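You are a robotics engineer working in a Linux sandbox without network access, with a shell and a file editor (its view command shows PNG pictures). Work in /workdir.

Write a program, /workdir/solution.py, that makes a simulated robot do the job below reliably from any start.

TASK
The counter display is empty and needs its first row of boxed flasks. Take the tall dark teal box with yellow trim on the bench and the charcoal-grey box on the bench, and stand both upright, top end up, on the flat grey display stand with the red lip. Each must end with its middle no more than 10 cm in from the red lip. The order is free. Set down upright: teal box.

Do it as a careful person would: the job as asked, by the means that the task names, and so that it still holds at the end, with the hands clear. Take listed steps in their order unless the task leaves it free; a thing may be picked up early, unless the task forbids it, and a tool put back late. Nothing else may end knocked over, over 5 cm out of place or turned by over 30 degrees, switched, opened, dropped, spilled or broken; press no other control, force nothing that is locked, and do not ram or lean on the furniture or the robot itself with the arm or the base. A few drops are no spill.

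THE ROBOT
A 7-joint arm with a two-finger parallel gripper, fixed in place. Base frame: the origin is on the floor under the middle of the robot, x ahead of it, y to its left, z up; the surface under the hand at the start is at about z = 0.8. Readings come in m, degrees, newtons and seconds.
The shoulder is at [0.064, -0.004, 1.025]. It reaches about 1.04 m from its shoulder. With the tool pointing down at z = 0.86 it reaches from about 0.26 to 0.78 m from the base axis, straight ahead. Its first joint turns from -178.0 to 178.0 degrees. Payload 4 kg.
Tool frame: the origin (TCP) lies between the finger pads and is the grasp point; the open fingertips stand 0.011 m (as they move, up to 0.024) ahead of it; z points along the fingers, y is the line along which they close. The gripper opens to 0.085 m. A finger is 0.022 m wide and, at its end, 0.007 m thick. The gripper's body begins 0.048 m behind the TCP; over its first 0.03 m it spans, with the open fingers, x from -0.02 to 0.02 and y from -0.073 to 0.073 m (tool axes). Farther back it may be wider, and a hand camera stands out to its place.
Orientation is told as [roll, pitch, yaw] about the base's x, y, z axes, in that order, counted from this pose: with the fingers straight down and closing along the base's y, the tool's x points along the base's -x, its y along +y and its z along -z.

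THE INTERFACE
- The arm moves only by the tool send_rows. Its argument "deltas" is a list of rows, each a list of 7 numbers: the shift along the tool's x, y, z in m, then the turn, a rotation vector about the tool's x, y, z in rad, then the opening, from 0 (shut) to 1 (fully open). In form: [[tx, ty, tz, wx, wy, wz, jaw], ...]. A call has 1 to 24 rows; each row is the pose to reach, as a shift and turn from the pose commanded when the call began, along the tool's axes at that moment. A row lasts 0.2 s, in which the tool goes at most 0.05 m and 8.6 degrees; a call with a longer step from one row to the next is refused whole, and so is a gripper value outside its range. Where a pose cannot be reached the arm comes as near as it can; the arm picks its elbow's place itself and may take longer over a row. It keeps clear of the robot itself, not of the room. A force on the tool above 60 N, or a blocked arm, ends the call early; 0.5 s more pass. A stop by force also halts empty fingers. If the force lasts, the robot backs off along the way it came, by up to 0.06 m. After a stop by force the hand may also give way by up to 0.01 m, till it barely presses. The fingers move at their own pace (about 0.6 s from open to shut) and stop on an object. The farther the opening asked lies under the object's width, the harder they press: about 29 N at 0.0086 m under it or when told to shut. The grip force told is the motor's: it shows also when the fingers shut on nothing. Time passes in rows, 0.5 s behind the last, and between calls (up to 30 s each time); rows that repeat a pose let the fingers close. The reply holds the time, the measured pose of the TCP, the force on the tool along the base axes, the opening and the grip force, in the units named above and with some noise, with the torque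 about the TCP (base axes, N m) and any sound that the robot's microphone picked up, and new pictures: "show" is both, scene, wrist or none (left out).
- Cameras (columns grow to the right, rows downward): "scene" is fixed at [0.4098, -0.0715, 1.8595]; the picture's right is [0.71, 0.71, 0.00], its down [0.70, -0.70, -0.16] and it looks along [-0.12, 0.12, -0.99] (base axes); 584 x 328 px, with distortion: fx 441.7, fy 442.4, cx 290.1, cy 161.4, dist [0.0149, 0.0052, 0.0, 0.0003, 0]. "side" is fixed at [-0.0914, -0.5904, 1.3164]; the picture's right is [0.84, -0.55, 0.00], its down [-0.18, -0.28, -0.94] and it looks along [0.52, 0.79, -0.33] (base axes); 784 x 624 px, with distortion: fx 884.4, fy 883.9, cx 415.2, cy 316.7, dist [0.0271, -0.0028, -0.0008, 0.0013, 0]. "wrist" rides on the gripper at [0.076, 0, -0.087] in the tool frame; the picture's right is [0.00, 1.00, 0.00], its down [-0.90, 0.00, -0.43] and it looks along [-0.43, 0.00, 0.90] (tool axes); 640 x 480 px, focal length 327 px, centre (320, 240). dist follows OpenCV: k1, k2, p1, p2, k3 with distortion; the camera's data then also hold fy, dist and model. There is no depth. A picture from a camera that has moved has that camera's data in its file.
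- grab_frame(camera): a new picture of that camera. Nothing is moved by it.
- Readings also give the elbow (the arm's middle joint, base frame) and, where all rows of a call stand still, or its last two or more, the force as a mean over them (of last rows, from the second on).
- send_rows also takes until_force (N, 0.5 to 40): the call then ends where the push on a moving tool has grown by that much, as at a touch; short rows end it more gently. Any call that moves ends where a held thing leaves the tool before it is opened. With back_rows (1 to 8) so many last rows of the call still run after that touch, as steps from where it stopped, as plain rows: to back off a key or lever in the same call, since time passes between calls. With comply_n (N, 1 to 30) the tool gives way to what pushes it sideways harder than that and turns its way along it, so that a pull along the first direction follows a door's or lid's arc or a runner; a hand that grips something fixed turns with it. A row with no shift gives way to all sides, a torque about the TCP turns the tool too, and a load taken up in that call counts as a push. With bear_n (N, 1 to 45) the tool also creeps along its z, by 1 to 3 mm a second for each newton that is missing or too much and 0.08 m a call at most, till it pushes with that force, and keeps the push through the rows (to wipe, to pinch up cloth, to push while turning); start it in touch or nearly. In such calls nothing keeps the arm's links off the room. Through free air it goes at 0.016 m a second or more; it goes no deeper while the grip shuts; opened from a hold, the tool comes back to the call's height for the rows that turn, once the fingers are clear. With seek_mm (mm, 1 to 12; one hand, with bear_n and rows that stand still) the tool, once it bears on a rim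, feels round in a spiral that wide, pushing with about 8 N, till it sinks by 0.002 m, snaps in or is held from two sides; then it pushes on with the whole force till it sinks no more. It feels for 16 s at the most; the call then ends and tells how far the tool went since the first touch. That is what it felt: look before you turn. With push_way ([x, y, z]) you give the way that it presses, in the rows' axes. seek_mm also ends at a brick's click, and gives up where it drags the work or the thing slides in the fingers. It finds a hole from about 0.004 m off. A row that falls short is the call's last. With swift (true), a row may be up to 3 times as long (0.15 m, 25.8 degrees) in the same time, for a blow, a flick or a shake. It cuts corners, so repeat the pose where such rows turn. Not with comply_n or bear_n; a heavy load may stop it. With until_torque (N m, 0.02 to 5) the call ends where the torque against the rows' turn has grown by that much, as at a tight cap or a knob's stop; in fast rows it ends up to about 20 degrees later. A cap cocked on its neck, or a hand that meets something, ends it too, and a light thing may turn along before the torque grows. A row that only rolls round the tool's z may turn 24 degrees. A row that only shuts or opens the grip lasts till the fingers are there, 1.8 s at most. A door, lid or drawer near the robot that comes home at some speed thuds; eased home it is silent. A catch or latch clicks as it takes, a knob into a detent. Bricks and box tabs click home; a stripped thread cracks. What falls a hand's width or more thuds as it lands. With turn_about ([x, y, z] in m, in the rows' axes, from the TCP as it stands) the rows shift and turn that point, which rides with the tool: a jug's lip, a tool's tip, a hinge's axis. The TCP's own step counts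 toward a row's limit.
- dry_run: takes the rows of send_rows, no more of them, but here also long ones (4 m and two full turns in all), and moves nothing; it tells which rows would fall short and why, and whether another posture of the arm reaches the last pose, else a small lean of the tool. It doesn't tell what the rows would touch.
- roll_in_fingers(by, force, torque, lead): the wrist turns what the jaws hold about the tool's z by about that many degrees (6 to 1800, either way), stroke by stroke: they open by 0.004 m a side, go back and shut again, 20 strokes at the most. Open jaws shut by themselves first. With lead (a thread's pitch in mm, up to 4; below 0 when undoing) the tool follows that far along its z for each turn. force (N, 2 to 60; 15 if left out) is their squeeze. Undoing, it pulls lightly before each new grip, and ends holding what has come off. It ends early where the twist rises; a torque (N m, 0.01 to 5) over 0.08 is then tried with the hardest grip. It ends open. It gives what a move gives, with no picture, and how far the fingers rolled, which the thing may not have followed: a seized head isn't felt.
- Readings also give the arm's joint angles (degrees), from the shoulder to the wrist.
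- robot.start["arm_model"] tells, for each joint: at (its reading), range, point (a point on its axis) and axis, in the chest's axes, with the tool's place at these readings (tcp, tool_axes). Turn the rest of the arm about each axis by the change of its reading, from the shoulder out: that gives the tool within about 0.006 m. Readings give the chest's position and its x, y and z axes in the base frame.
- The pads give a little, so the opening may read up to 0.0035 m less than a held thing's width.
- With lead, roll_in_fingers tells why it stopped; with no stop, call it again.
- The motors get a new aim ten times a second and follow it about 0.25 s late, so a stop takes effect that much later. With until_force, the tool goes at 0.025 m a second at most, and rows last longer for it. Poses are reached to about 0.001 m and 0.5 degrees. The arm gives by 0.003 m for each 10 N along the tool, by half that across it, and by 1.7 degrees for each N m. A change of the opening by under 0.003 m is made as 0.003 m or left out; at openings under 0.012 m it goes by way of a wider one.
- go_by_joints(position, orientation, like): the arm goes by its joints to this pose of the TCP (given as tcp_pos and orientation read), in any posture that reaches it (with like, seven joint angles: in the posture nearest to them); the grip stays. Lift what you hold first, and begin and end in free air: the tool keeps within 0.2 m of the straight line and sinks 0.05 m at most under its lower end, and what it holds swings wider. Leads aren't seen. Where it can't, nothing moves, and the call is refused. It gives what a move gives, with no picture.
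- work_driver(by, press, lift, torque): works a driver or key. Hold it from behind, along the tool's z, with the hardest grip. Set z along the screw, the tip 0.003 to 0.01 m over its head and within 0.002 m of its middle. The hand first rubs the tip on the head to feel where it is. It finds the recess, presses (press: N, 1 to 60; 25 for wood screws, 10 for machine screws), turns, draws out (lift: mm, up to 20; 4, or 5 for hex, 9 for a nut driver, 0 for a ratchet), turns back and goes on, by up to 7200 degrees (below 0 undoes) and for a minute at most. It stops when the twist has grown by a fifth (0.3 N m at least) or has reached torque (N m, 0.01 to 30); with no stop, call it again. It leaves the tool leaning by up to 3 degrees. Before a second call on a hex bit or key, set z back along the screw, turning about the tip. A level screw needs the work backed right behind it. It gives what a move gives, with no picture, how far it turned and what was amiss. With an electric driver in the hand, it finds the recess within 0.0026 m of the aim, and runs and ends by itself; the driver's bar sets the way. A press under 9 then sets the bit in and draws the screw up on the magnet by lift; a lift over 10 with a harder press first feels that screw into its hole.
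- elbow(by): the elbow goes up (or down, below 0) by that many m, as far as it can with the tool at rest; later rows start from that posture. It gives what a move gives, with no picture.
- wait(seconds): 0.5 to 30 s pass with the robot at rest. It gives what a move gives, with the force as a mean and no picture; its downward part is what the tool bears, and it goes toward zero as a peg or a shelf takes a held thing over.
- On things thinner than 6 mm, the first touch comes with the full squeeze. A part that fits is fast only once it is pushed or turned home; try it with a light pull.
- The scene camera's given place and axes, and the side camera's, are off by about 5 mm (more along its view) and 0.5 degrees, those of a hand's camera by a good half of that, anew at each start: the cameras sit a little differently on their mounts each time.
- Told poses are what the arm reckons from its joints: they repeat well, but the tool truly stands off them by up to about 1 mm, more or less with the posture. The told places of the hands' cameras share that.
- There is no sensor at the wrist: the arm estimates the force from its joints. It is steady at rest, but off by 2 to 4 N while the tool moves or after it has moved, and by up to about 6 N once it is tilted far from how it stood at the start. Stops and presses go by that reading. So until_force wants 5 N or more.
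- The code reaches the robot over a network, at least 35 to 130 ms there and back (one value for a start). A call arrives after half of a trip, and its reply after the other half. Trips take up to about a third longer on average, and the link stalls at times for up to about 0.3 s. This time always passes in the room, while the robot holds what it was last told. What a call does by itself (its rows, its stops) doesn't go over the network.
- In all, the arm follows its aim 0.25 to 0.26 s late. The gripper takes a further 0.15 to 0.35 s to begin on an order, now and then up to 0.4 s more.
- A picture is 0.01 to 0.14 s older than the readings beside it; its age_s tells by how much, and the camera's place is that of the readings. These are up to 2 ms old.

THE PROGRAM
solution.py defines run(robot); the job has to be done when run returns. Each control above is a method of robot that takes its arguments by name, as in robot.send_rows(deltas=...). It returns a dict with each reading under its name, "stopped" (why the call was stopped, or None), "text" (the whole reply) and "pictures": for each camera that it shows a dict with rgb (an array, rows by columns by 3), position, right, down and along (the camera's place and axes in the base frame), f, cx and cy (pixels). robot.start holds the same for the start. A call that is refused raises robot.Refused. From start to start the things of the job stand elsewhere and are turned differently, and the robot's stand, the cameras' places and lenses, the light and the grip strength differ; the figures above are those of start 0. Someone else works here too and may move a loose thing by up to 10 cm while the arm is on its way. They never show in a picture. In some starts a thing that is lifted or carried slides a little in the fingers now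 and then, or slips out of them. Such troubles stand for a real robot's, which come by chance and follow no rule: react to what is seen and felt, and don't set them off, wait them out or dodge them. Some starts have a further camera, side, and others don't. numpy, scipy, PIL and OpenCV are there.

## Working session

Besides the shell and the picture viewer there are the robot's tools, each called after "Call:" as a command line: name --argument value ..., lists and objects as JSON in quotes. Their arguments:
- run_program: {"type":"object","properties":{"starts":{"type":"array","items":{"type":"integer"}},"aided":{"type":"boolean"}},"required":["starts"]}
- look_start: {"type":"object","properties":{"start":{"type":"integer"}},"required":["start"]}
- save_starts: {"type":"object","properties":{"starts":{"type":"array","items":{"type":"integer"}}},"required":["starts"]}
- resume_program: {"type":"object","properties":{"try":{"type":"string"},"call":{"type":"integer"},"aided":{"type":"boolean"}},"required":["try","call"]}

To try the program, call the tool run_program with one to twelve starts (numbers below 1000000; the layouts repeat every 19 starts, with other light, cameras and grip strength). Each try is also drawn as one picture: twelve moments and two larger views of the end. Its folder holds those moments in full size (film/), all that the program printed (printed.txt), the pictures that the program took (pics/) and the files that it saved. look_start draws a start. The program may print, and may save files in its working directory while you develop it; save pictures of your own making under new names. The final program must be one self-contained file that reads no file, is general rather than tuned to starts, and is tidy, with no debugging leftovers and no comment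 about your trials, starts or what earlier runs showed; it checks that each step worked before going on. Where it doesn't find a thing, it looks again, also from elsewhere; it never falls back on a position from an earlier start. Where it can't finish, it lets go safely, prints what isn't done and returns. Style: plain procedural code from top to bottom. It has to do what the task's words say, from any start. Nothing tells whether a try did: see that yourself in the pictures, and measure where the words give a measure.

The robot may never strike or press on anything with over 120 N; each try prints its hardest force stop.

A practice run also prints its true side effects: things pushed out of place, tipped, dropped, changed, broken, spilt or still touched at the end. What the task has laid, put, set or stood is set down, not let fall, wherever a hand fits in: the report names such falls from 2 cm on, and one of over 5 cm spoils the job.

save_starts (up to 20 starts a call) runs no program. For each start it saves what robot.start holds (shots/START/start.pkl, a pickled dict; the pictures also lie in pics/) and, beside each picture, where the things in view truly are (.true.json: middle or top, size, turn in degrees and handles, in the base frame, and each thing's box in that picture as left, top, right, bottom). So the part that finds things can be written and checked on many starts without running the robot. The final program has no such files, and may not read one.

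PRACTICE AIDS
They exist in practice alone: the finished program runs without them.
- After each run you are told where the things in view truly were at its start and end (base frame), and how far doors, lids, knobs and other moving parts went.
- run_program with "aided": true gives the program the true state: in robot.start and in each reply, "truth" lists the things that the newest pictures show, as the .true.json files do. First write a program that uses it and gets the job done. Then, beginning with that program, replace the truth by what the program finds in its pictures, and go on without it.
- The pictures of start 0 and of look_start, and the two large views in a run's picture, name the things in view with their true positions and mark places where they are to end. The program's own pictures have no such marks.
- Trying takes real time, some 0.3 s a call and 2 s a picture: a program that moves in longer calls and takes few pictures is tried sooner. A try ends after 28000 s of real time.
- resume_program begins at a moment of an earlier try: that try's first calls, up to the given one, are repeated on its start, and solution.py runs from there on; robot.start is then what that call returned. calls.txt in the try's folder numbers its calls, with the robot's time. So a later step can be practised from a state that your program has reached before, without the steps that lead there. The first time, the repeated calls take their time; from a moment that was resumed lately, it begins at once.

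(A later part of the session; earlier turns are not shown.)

View /workdir/v/scene.png

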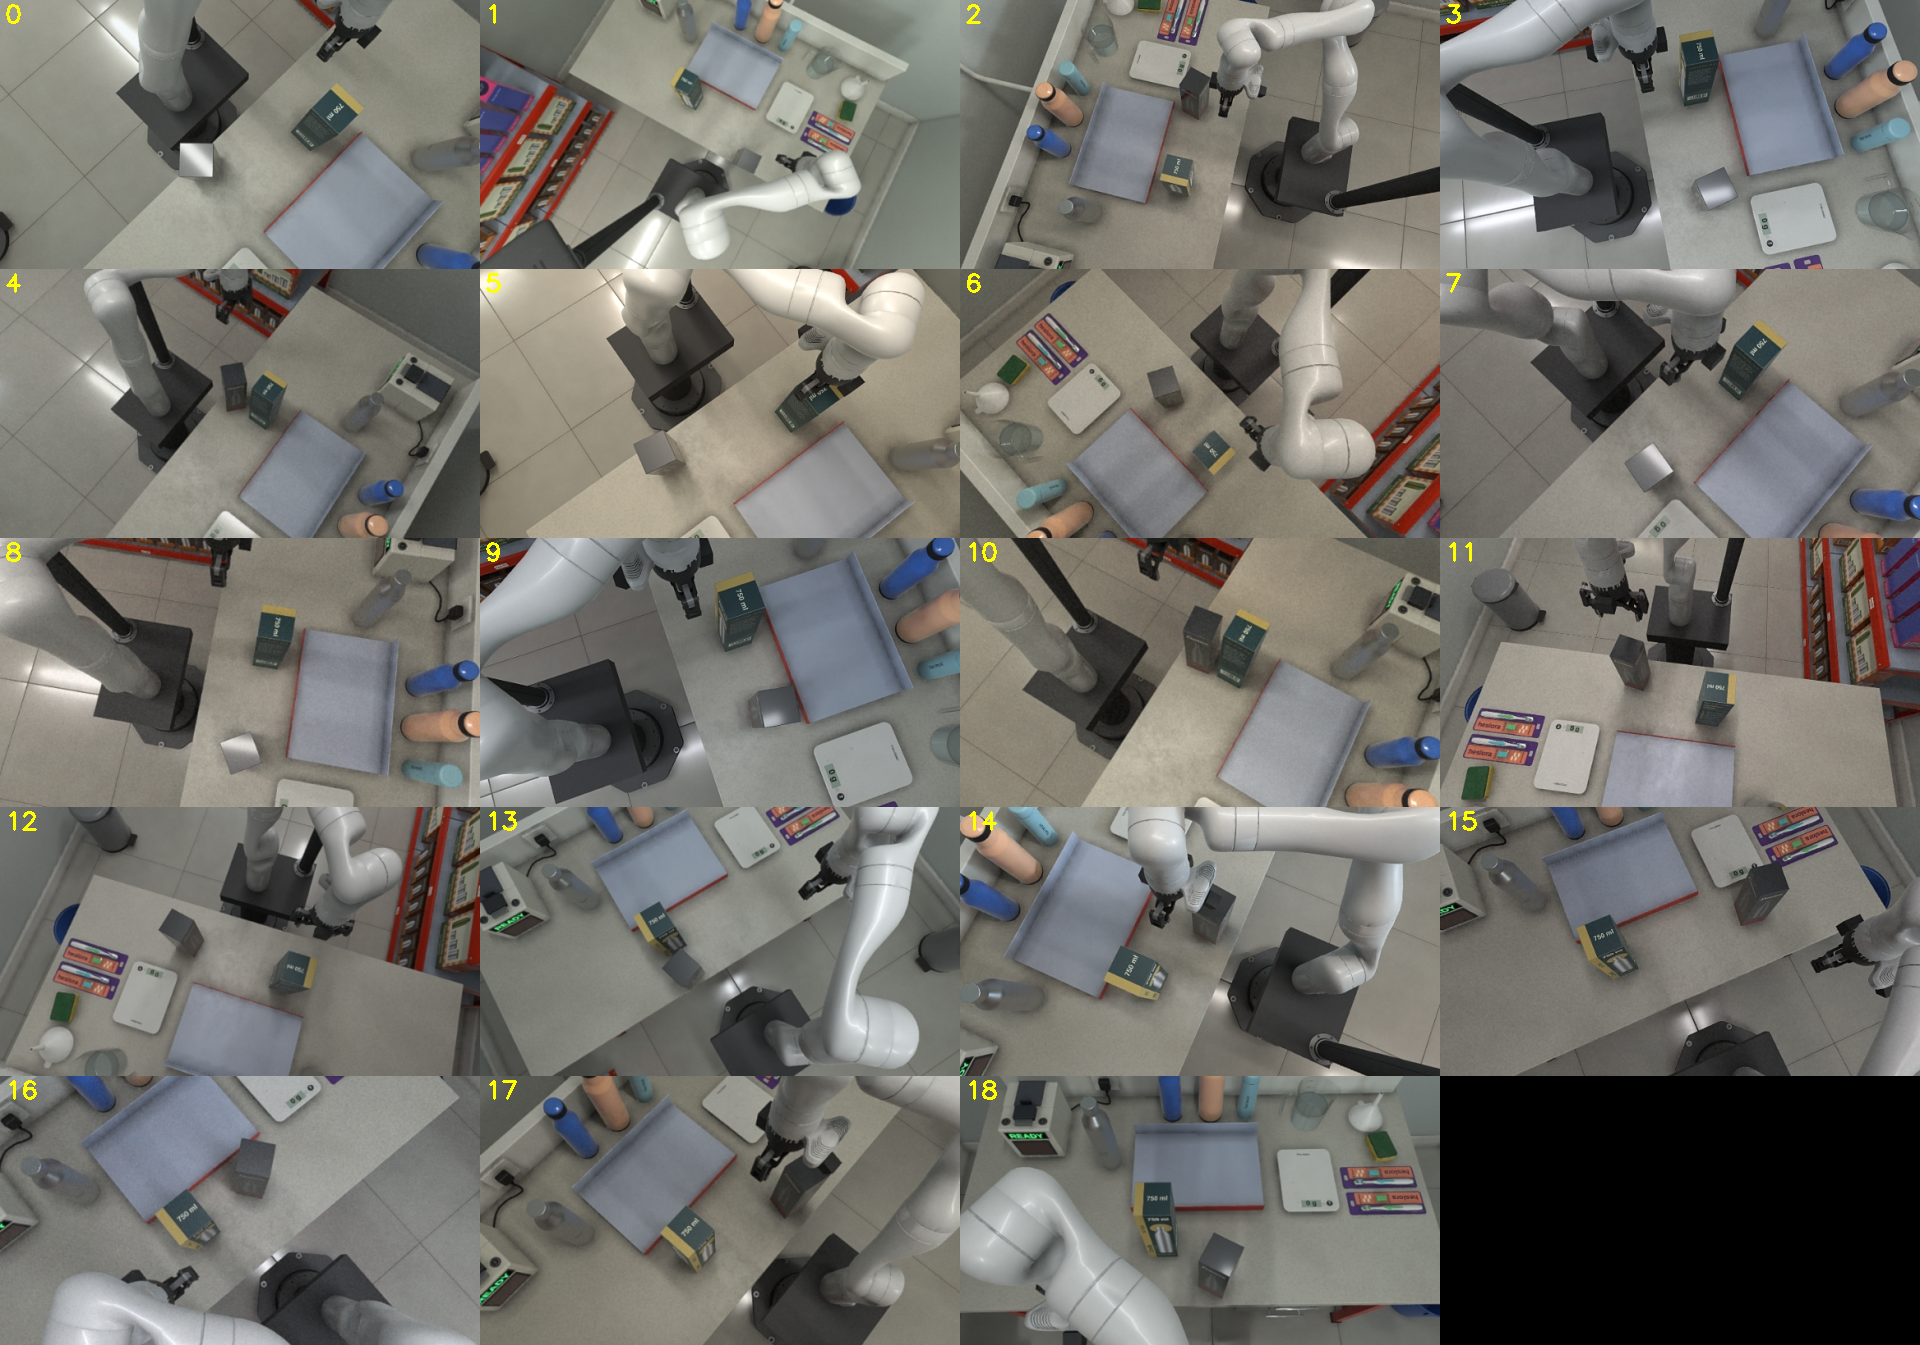

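View /workdir/v/side.png

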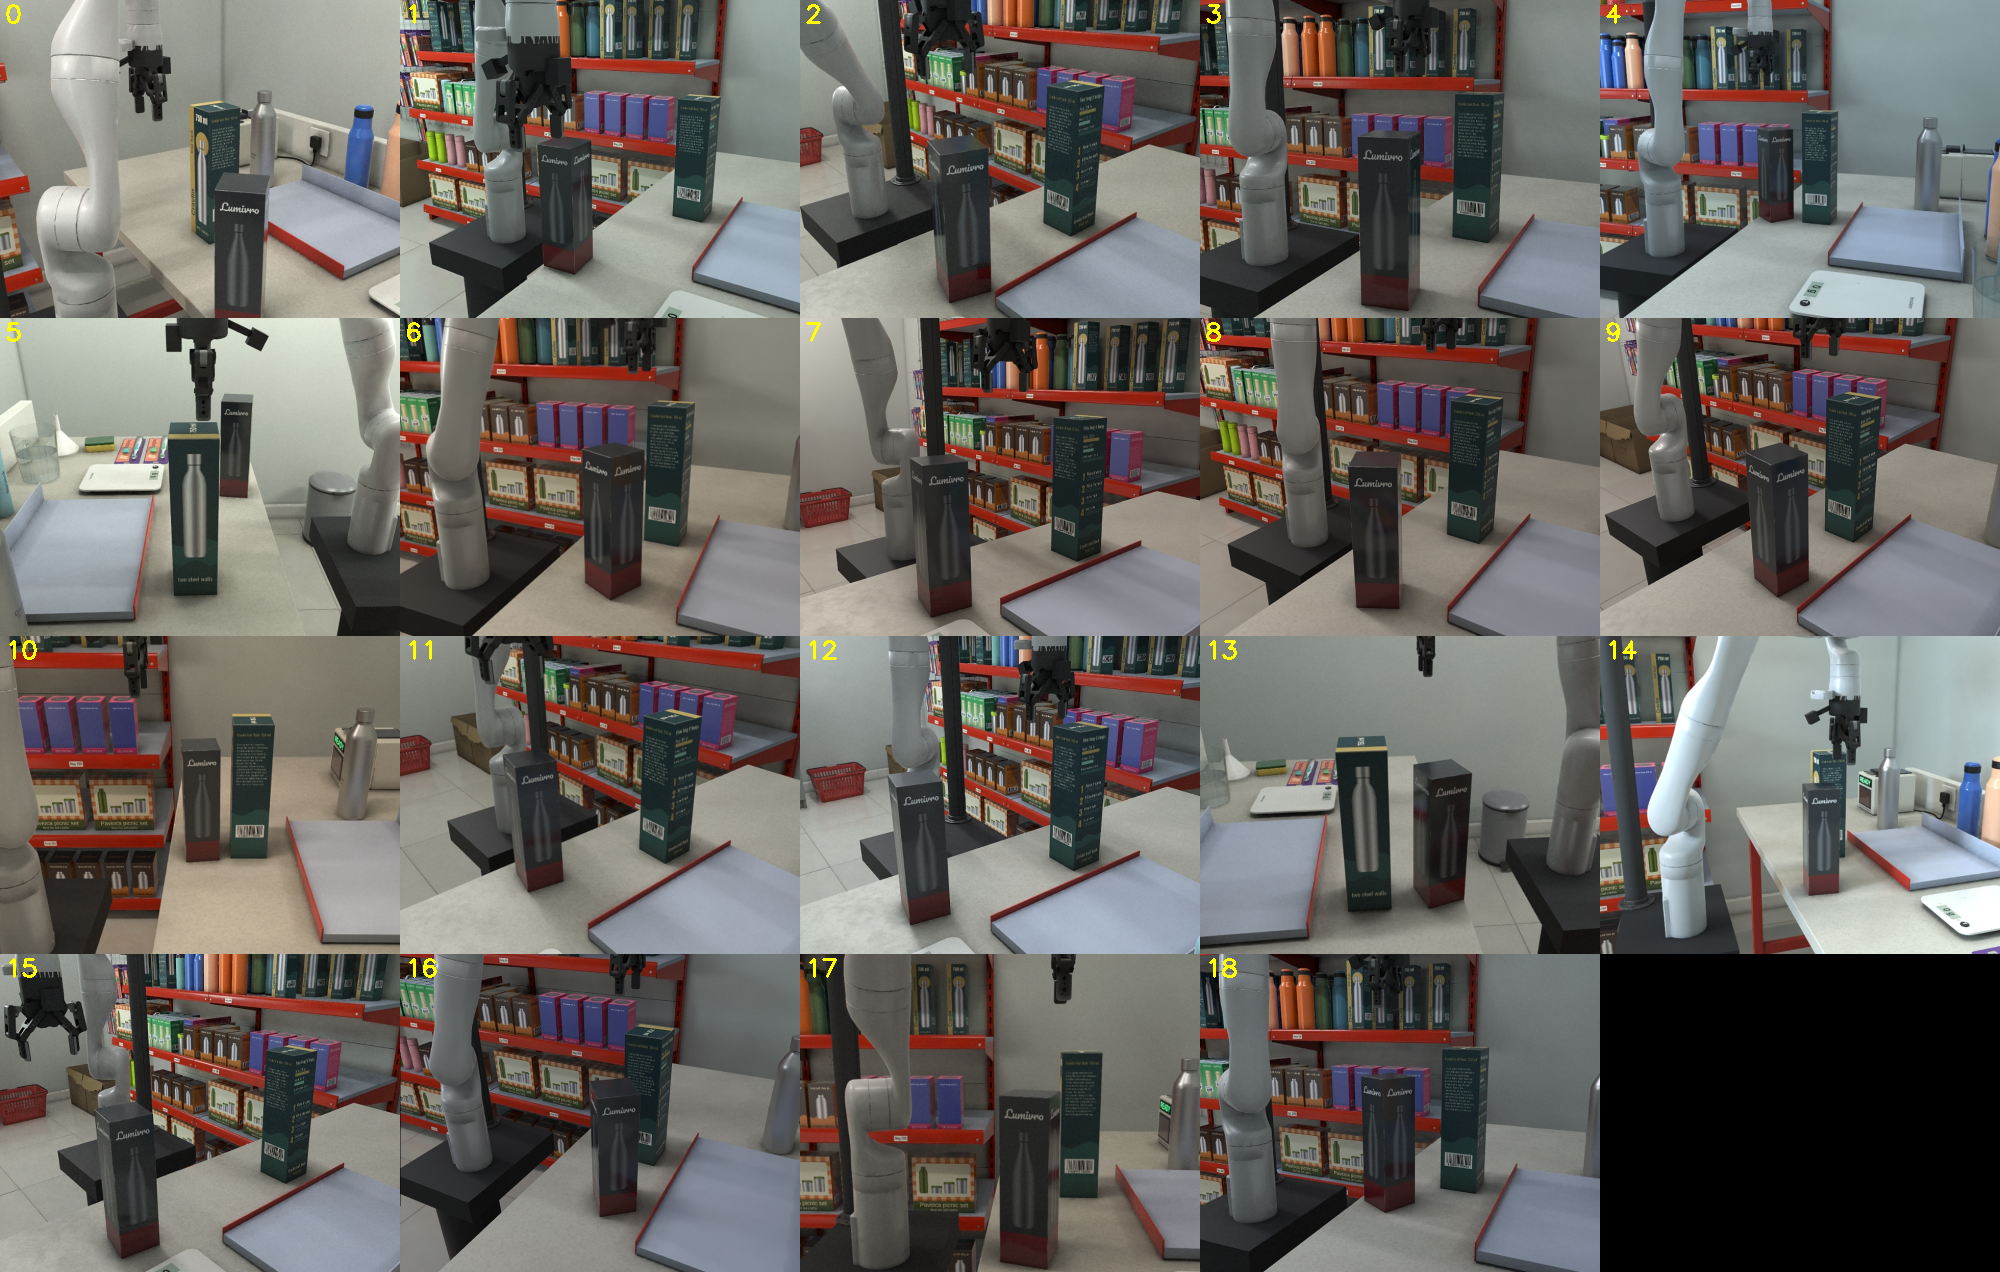

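View /workdir/v/wrist.png

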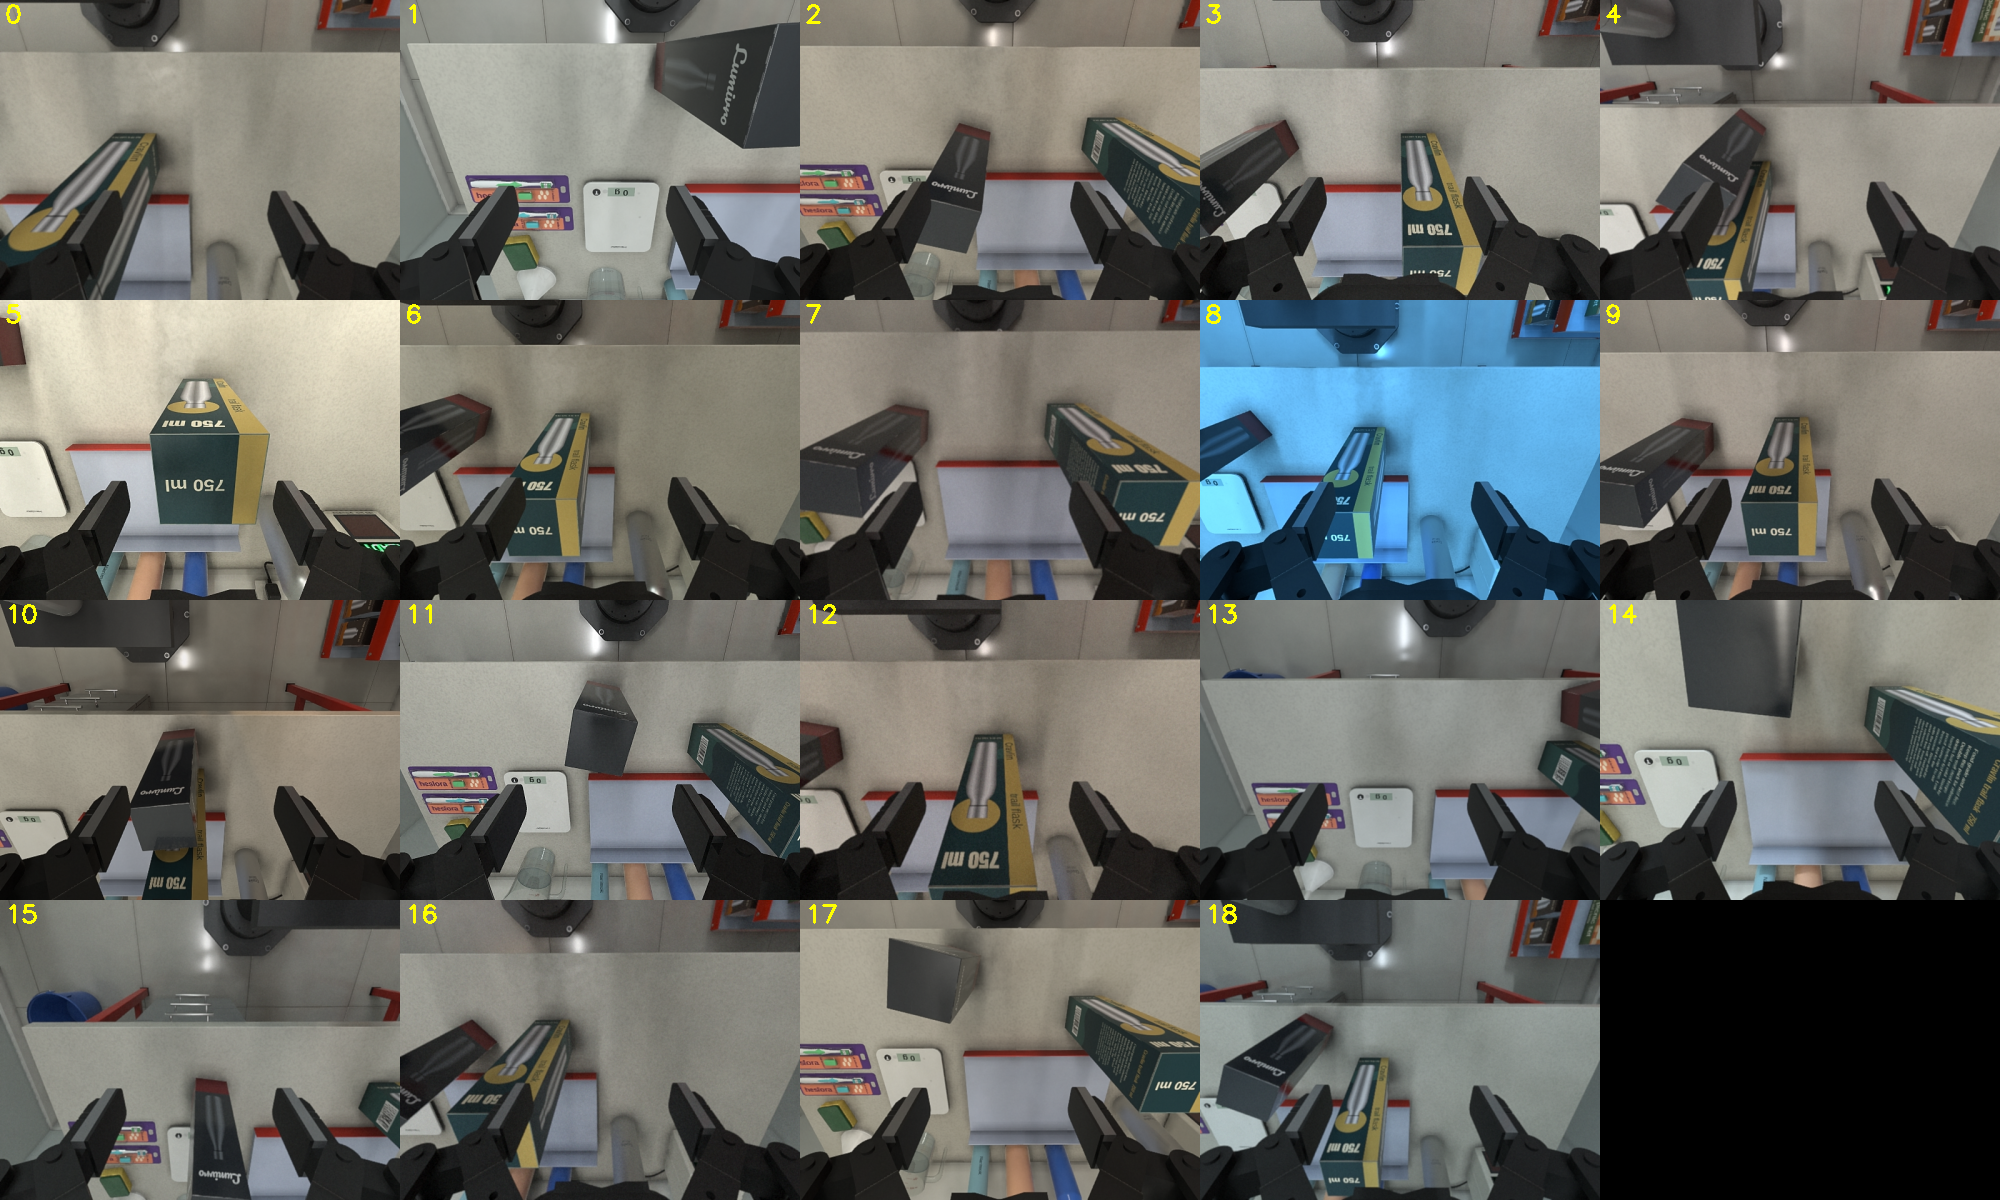

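```bash
cd /workdir; cat > t1.py <<'E'
import pickle,numpy as np,cv2
from scipy.spatial.transform import Rotation as Ro
np.set_printoptions(precision=4,suppress=True)
for s in range(19):
    d=pickle.load(open(f'shots/{s}/start.pkl','rb'))
    R=Ro.from_euler('xyz',d['orientation'],degrees=True).as_matrix()@np.diag([-1,1,-1])
    p=d['pictures']['wrist']
    print(s,R.T@(p['position']-d['tcp_pos']),R.T@p['along'],R.T@p['right'],p['f'],p['cx'],p['cy'],d['finger_gap'],p.keys()-{'position','right','down','along','f','cx','cy','rgb'})
a=pickle.load(open(f'shots/5/start.pkl','rb'))['pictures']['side']['rgb'][0:260,280:560,::-1]
b=pickle.load(open(f'shots/14/start.pkl','rb'))['pictures']['side']['rgb'][20:280,340:620,::-1]
c=pickle.load(open(f'shots/1/start.pkl','rb'))['pictures']['side']['rgb'][40:300,100:380,::-1]
im=cv2.resize(np.hstack([a,b,c]),None,fx=2.2,fy=2.2,interpolation=cv2.INTER_CUBIC)
cv2.imwrite('v/a.png',(255*(im/255)**0.6).astype(np.uint8))
im=np.max([pickle.load(open(f'shots/{s}/start.pkl','rb'))['pictures']['wrist']['rgb'] for s in [15]],0)[:,:,::-1]
im=cv2.resize(im,None,fx=2,fy=2,interpolation=cv2.INTER_CUBIC)
cv2.imwrite('v/b.png',(255*(im/255)**0.6).astype(np.uint8))
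E
python3 t1.py
```

```text
0 [ 0.0765  0.0009 -0.0873] [-0.4306 -0.0004  0.9026] [-0.0009  1.      0.    ] 326.9 320.0 240.0 0.0852 {'age_s'}
1 [ 0.0767  0.0008 -0.087 ] [-0.4298  0.0016  0.9029] [ 0.0012  1.     -0.0011] 326.9 320.0 240.0 0.0853 {'age_s'}
2 [ 0.0753 -0.0001 -0.0874] [-0.4297  0.0003  0.903 ] [-0.0022  1.     -0.0013] 326.9 320.0 240.0 0.0852 {'age_s'}
3 [ 0.0764 -0.0007 -0.0873] [-0.4306  0.0025  0.9025] [ 0.001   1.     -0.0023] 326.9 320.0 240.0 0.0851 {'age_s'}
4 [ 0.0768 -0.0007 -0.0872] [-0.4317  0.0012  0.9019] [-0.0007  1.     -0.0016] 326.9 320.0 240.0 0.0853 {'age_s'}
5 [ 0.077  -0.0003 -0.0873] [-0.4292  0.0003  0.9032] [0.0015 1.     0.0004] 326.9 320.0 240.0 0.0853 {'age_s'}
6 [ 0.0773  0.     -0.0875] [-0.4301 -0.0022  0.9028] [-0.0012  1.      0.0017] 326.9 320.0 240.0 0.0851 {'age_s'}
7 [ 0.0759  0.0008 -0.0874] [-0.4296 -0.0007  0.9031] [-0.0012  1.      0.0003] 326.9 320.0 240.0 0.0852 {'age_s'}
8 [ 0.0768 -0.0008 -0.0875] [-0.4293 -0.0005  0.9032] [0.0007 1.     0.0009] 326.9 320.0 240.0 0.0853 {'age_s'}
9 [ 0.077   0.0001 -0.0873] [-0.43    0.0005  0.9029] [ 0.0007  1.     -0.0001] 326.9 320.0 240.0 0.0853 {'age_s'}
10 [ 0.0766 -0.0005 -0.0872] [-0.4293  0.      0.9032] [0.0001 1.     0.    ] 326.9 320.0 240.0 0.0851 {'age_s'}
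11 [ 0.077   0.0003 -0.0872] [-0.4305 -0.0023  0.9026] [-0.0004  1.      0.0023] 326.9 320.0 240.0 0.0851 {'age_s'}
12 [ 0.0765 -0.0003 -0.0872] [-0.4319 -0.0005  0.902 ] [0.0007 1.     0.0008] 326.9 320.0 240.0 0.0851 {'age_s'}
13 [ 0.0758  0.0006 -0.0873] [-0.4317 -0.0016  0.902 ] [0.001  1.     0.0022] 326.9 320.0 240.0 0.0853 {'age_s'}
14 [ 0.0761 -0.0007 -0.0871] [-0.4312 -0.0031  0.9023] [-0.0016  1.      0.0027] 326.9 320.0 240.0 0.0852 {'age_s'}
15 [ 0.0771  0.0004 -0.0875] [-0.4296 -0.0012  0.903 ] [-0.0001  1.      0.0013] 326.9 320.0 240.0 0.0851 {'age_s'}
16 [ 0.077   0.0005 -0.0873] [-0.4306 -0.0013  0.9026] [0.0015 1.     0.0021] 326.9 320.0 240.0 0.0851 {'age_s'}
17 [ 0.0757  0.0002 -0.087 ] [-0.4314  0.0014  0.9022] [ 0.0007  1.     -0.0011] 326.9 320.0 240.0 0.0853 {'age_s'}
18 [ 0.0772 -0.0007 -0.0875] [-0.4297 -0.0003  0.903 ] [-0.0008  1.     -0.0001] 326.9 320.0 240.0 0.0853 {'age_s'}
```

View /workdir/v/a.png

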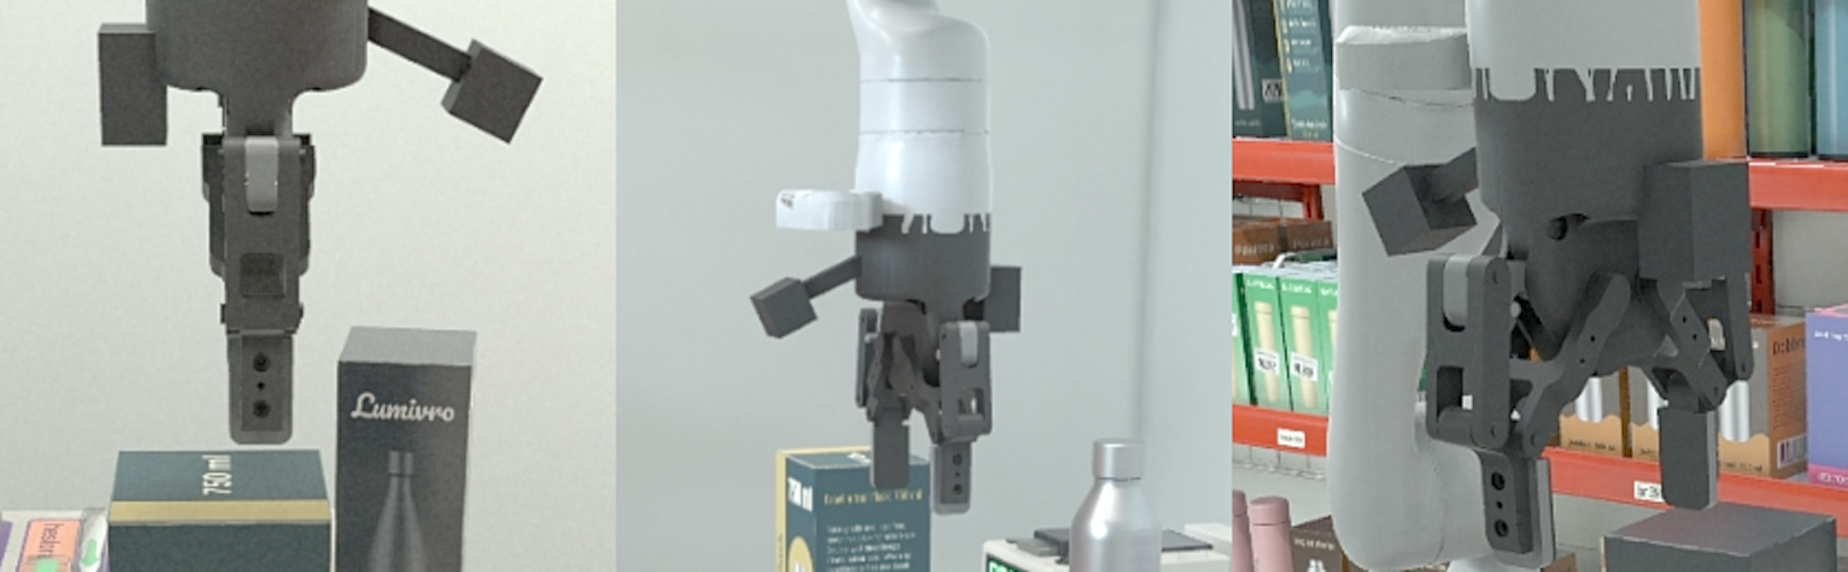

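View /workdir/v/b.png

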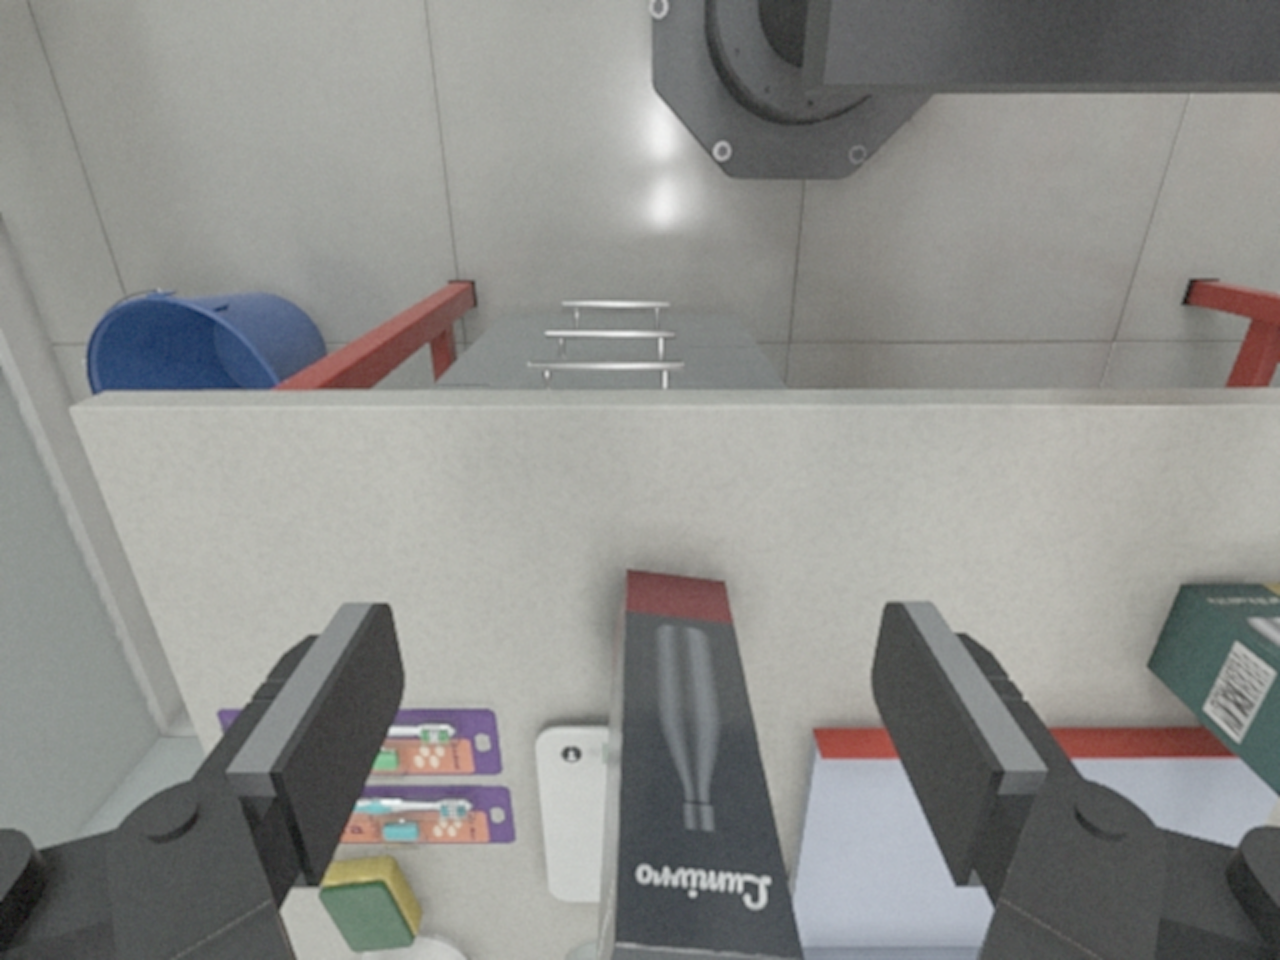

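```bash
cd /workdir; cat > solution.py <<'E'
import pickle
import numpy as np
from scipy.spatial.transform import Rotation as Rot
np.set_printoptions(precision=4, suppress=True)
S = {}
LOG = []

def tool_axes(heading, tilt):
    return (Rot.from_euler('z', heading, degrees=True) * Rot.from_euler('y', -tilt, degrees=True)).as_matrix() @ np.diag([1., -1, -1])

def pose(r):
    return np.array(r['tcp_pos']), Rot.from_euler('xyz', r['orientation'], degrees=True).as_matrix() @ np.diag([-1., 1, -1])

def note(tag, r):
    S['r'] = r
    print(tag, r['time_s'], r['tcp_pos'], r['orientation'], 'F', r['wrist_force'], r['moment'], 'gap', r['finger_gap'], r['grip_force'], r['joint angles'], r['stopped'])
    if r.get('pictures'):
        LOG.append(dict(r, tag=tag))
    return r

def move(robot, tag, p, R=None, jaw=1.0, step=0.04, turn=7.0, show='none', **kw):
    while True:
        p0, R0 = pose(S['r'])
        R1 = R0 if R is None else R
        d = R0.T @ (np.array(p) - p0)
        w = Rot.from_matrix(R0.T @ R1).as_rotvec()
        n = max(1, int(np.ceil(max(np.linalg.norm(d) / step, np.degrees(np.linalg.norm(w)) / turn))))
        rows = [[*(d * k / n), *(w * k / n), jaw] for k in range(1, min(n, 24) + 1)]
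        r = note(tag, robot.send_rows(deltas=rows, show=show if n <= 24 else 'none', **kw))
        if n <= 24 or r['stopped']:
            return r

def run(robot):
    r = note('start', robot.start)
    T = {t['name']: t for t in (r['truth']['things'] if isinstance(r['truth'], dict) else r['truth'])}
    p, R = pose(r)
    move(robot, 'up', [p[0], p[1], 1.30])
    R = tool_axes(0, 25)
    e = Rot.from_matrix(R @ np.diag([-1., 1, -1])).as_euler('xyz', degrees=True)
    r = note('joints', robot.go_by_joints(position=[0.45, 0.05, 1.33], orientation=list(e), like=[0, 0, 0, 80, 0, 70, 0]))
    print(r['text'])
    move(robot, 'survey', [0.45, 0.22, 1.33], R, show='both')
    move(robot, 'survey', [0.45, -0.15, 1.33], R, show='both')
    move(robot, 'survey', [0.55, 0.05, 1.33], R, show='both')
    st = T['front of the counter display stand']['top']
    for name, dy in (('flask box', 0.09), ('sipper box', -0.09)):
        b = T[name]
        c = np.array(b['centre']); top = b['foot_top_z'][1]; wd = b['size'][0]
        h = (b['yaw'] + 45) % 90 - 45
        R = tool_axes(h, 25)
        move(robot, 'over', [c[0], c[1], 1.22], R, show='wrist')
        move(robot, 'near', [c[0], c[1], top + 0.03], R, show='wrist')
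        move(robot, 'down', [c[0], c[1], top - 0.025], R, step=0.01, show='wrist', until_force=8)
        jaw = (wd - 0.004) / 0.085
        r = note('grip', robot.send_rows(deltas=[[0, 0, 0, 0, 0, 0, jaw]] * 3, show='wrist'))
        print(r['text'])
        r = move(robot, 'lift', [c[0], c[1], top + 0.025], R, jaw=jaw, step=0.015, show='both')
        print(r['text'])
        R = tool_axes(0, 25)
        r = move(robot, 'carry', [st[0] + 0.02, st[1] + dy, top + 0.025], R, jaw=jaw, step=0.02, show='both')
        print(r['text'])
        r = move(robot, 'lower', [st[0] + 0.02, st[1] + dy, top - 0.015], R, jaw=jaw, step=0.004, until_force=6, show='wrist')
        print(r['text'])
        r = note('open', robot.send_rows(deltas=[[0, 0, 0, 0, 0, 0, 1]] * 3, show='wrist'))
        move(robot, 'away', [st[0] + 0.02, st[1] + dy, 1.17], R, step=0.02, show='wrist')
        move(robot, 'away', [st[0] - 0.05, st[1] + dy, 1.22], R)
    move(robot, 'end', [0.5, 0.05, 1.33], R, show='both')
    pickle.dump(LOG, open('log.pkl', 'wb'))
E
```

```text
(no output)
```

Call:
run_program --starts '[2]' --aided true

```text
start 2: the program ran to its end; ended at 62 s after 26 calls; force stops 0; side effects: none; picture: runs/002_start2/film.png
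truly, at the start (base frame, m): flask box middle [0.53, 0.25, 0.953], turned -90.0 degrees; front of the counter display stand top [0.683, 0.15, 0.821], turned 0.0 degrees; sipper box middle [0.55, -0.052, 0.93], turned -18.0 degrees; middle front flask box lid middle [0.526, 0.25, 1.106], turned to -0.0 degrees (shut 0.0, open 170.0)
truly, at the end (base frame, m): flask box middle [0.712, 0.242, 0.975], turned -90.0 degrees; front of the counter display stand top [0.683, 0.15, 0.821], turned 0.0 degrees; sipper box middle [0.703, 0.06, 0.952], turned 0.0 degrees; middle front flask box lid middle [0.708, 0.242, 1.128], turned to -0.0 degrees (shut 0.0, open 170.0)
truly, parts that move: middle front flask box lid turns from 0 (shut) to 170 (open) degrees: -0 at the start, -0 to -0 on the way, -0 at the end; print key slides from 0 (shut) to 2 (open) mm: -0 at the start, -0 to -0 on the way, -0 at the end; kitchen scale tare button slides from 0 (shut) to 2 (open) mm: -0 at the start, -0 to -0 on the way, -0 at the end
8
tcp_pos: [0.5489, -0.0518, 1.0813]
orientation: [-0.4, 24.9, 161.9]
wrist_force: [-0.1, -0.3, -3.5]
moment: [-0.19, -0.07, 0.07]
finger_gap: 0.074
grip_force: 7.5
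joint angles: [17.5, 8.2, 23.2, 96.9, 2.6, 51.3, -14.4]
elbow: [0.121, 0.0131, 1.441]
joints allow a turn about the tool's z of: [220.0, -190.0]
chest position: [0.0, 0.0003, 1.0247]
chest axes: [[1.0, 0.0, -0.0001], [0.0, 1.0, 0.0], [0.0001, 0.0, 1.0]]
carry 51.6 [0.7044, 0.0598, 1.0843] [0.2, 24.8, 179.9] F [1.6, -0.3, -3.2] [0.04, 0.0, 0.14] gap 0.074 7.3 [16.7, 29.4, 18.2, 66.2, -8.5, 60.9, -0.3] None
time_s: 51.6
tcp_pos: [0.7044, 0.0598, 1.0843]
orientation: [0.2, 24.8, 179.9]
wrist_force: [1.6, -0.3, -3.2]
moment: [0.04, 0.0, 0.14]
finger_gap: 0.074
grip_force: 7.3
joint angles: [16.7, 29.4, 18.2, 66.2, -8.5, 60.9, -0.3]
elbow: [0.261, 0.0538, 1.3901]
joints allow a turn about the tool's z of: [200.0, -200.0]
chest position: [0.0, 0.0003, 1.0247]
chest axes: [[1.0, 0.0, -0.0001], [0.0, 1.0, 0.0], [0.0001, 0.0, 1.0]]
lower 54.0 [0.7032, 0.0593, 1.0596] [0.2, 24.7, 179.9] F [2.0, -0.7, -1.5] [0.05, 0.14, 0.29] gap 0.0744 7.6 [16.7, 29.7, 17.8, 70.3, -8.6, 56.6, -0.1] stopped in row 9: the force on the tool changed by as much as was asked; the commanded pose now lies on the row's line, as far along as the tool got
time_s: 54.0
tcp_pos: [0.7032, 0.0593, 1.0596]
orientation: [0.2, 24.7, 179.9]
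wrist_force: [2.0, -0.7, -1.5]
moment: [0.05, 0.14, 0.29]
finger_gap: 0.0744
grip_force: 7.6
joint angles: [16.7, 29.7, 17.8, 70.3, -8.6, 56.6, -0.1]
elbow: [0.2631, 0.0549, 1.389]
joints allow a turn about the tool's z of: [200.0, -210.0]
chest position: [-0.0001, 0.0003, 1.0247]
chest axes: [[1.0, 0.0, 0.0], [0.0, 1.0, 0.0], [0.0, 0.0, 1.0]]
stopped in row 9: the force on the tool changed by as much as was asked; the commanded pose now lies on the row's line, as far along as the tool got
open 56.2 [0.7033, 0.0594, 1.0598] [0.2, 24.8, 179.9] F [2.2, -0.7, 0.8] [-0.01, 0.17, 0.22] gap 0.0852 0.1 [16.7, 29.7, 17.8, 70.3, -8.6, 56.5, -0.1] None
away 58.1 [0.7027, 0.0588, 1.17] [0.1, 25.3, 179.9] F [-0.7, -0.2, -0.2] [-0.13, 0.01, 0.09] gap 0.0852 0.2 [14.9, 29.3, 17.9, 50.8, -8.3, 75.7, -1.1] None
away 59.3 [0.6324, 0.0603, 1.2203] [-0.3, 25.0, -179.9] F [1.6, -2.0, 0.0] [0.12, -0.01, 0.23] gap 0.0852 0.1 [17.8, 19.6, 17.8, 56.2, -5.4, 80.0, -2.4] None
end 61.7 [0.5014, 0.0492, 1.3306] [-0.3, 24.9, -179.9] F [1.7, -1.3, -1.0] [0.08, 0.19, 0.16] gap 0.0852 0.0 [21.4, 6.5, 16.7, 51.3, 0.0, 97.7, -5.1] None
```

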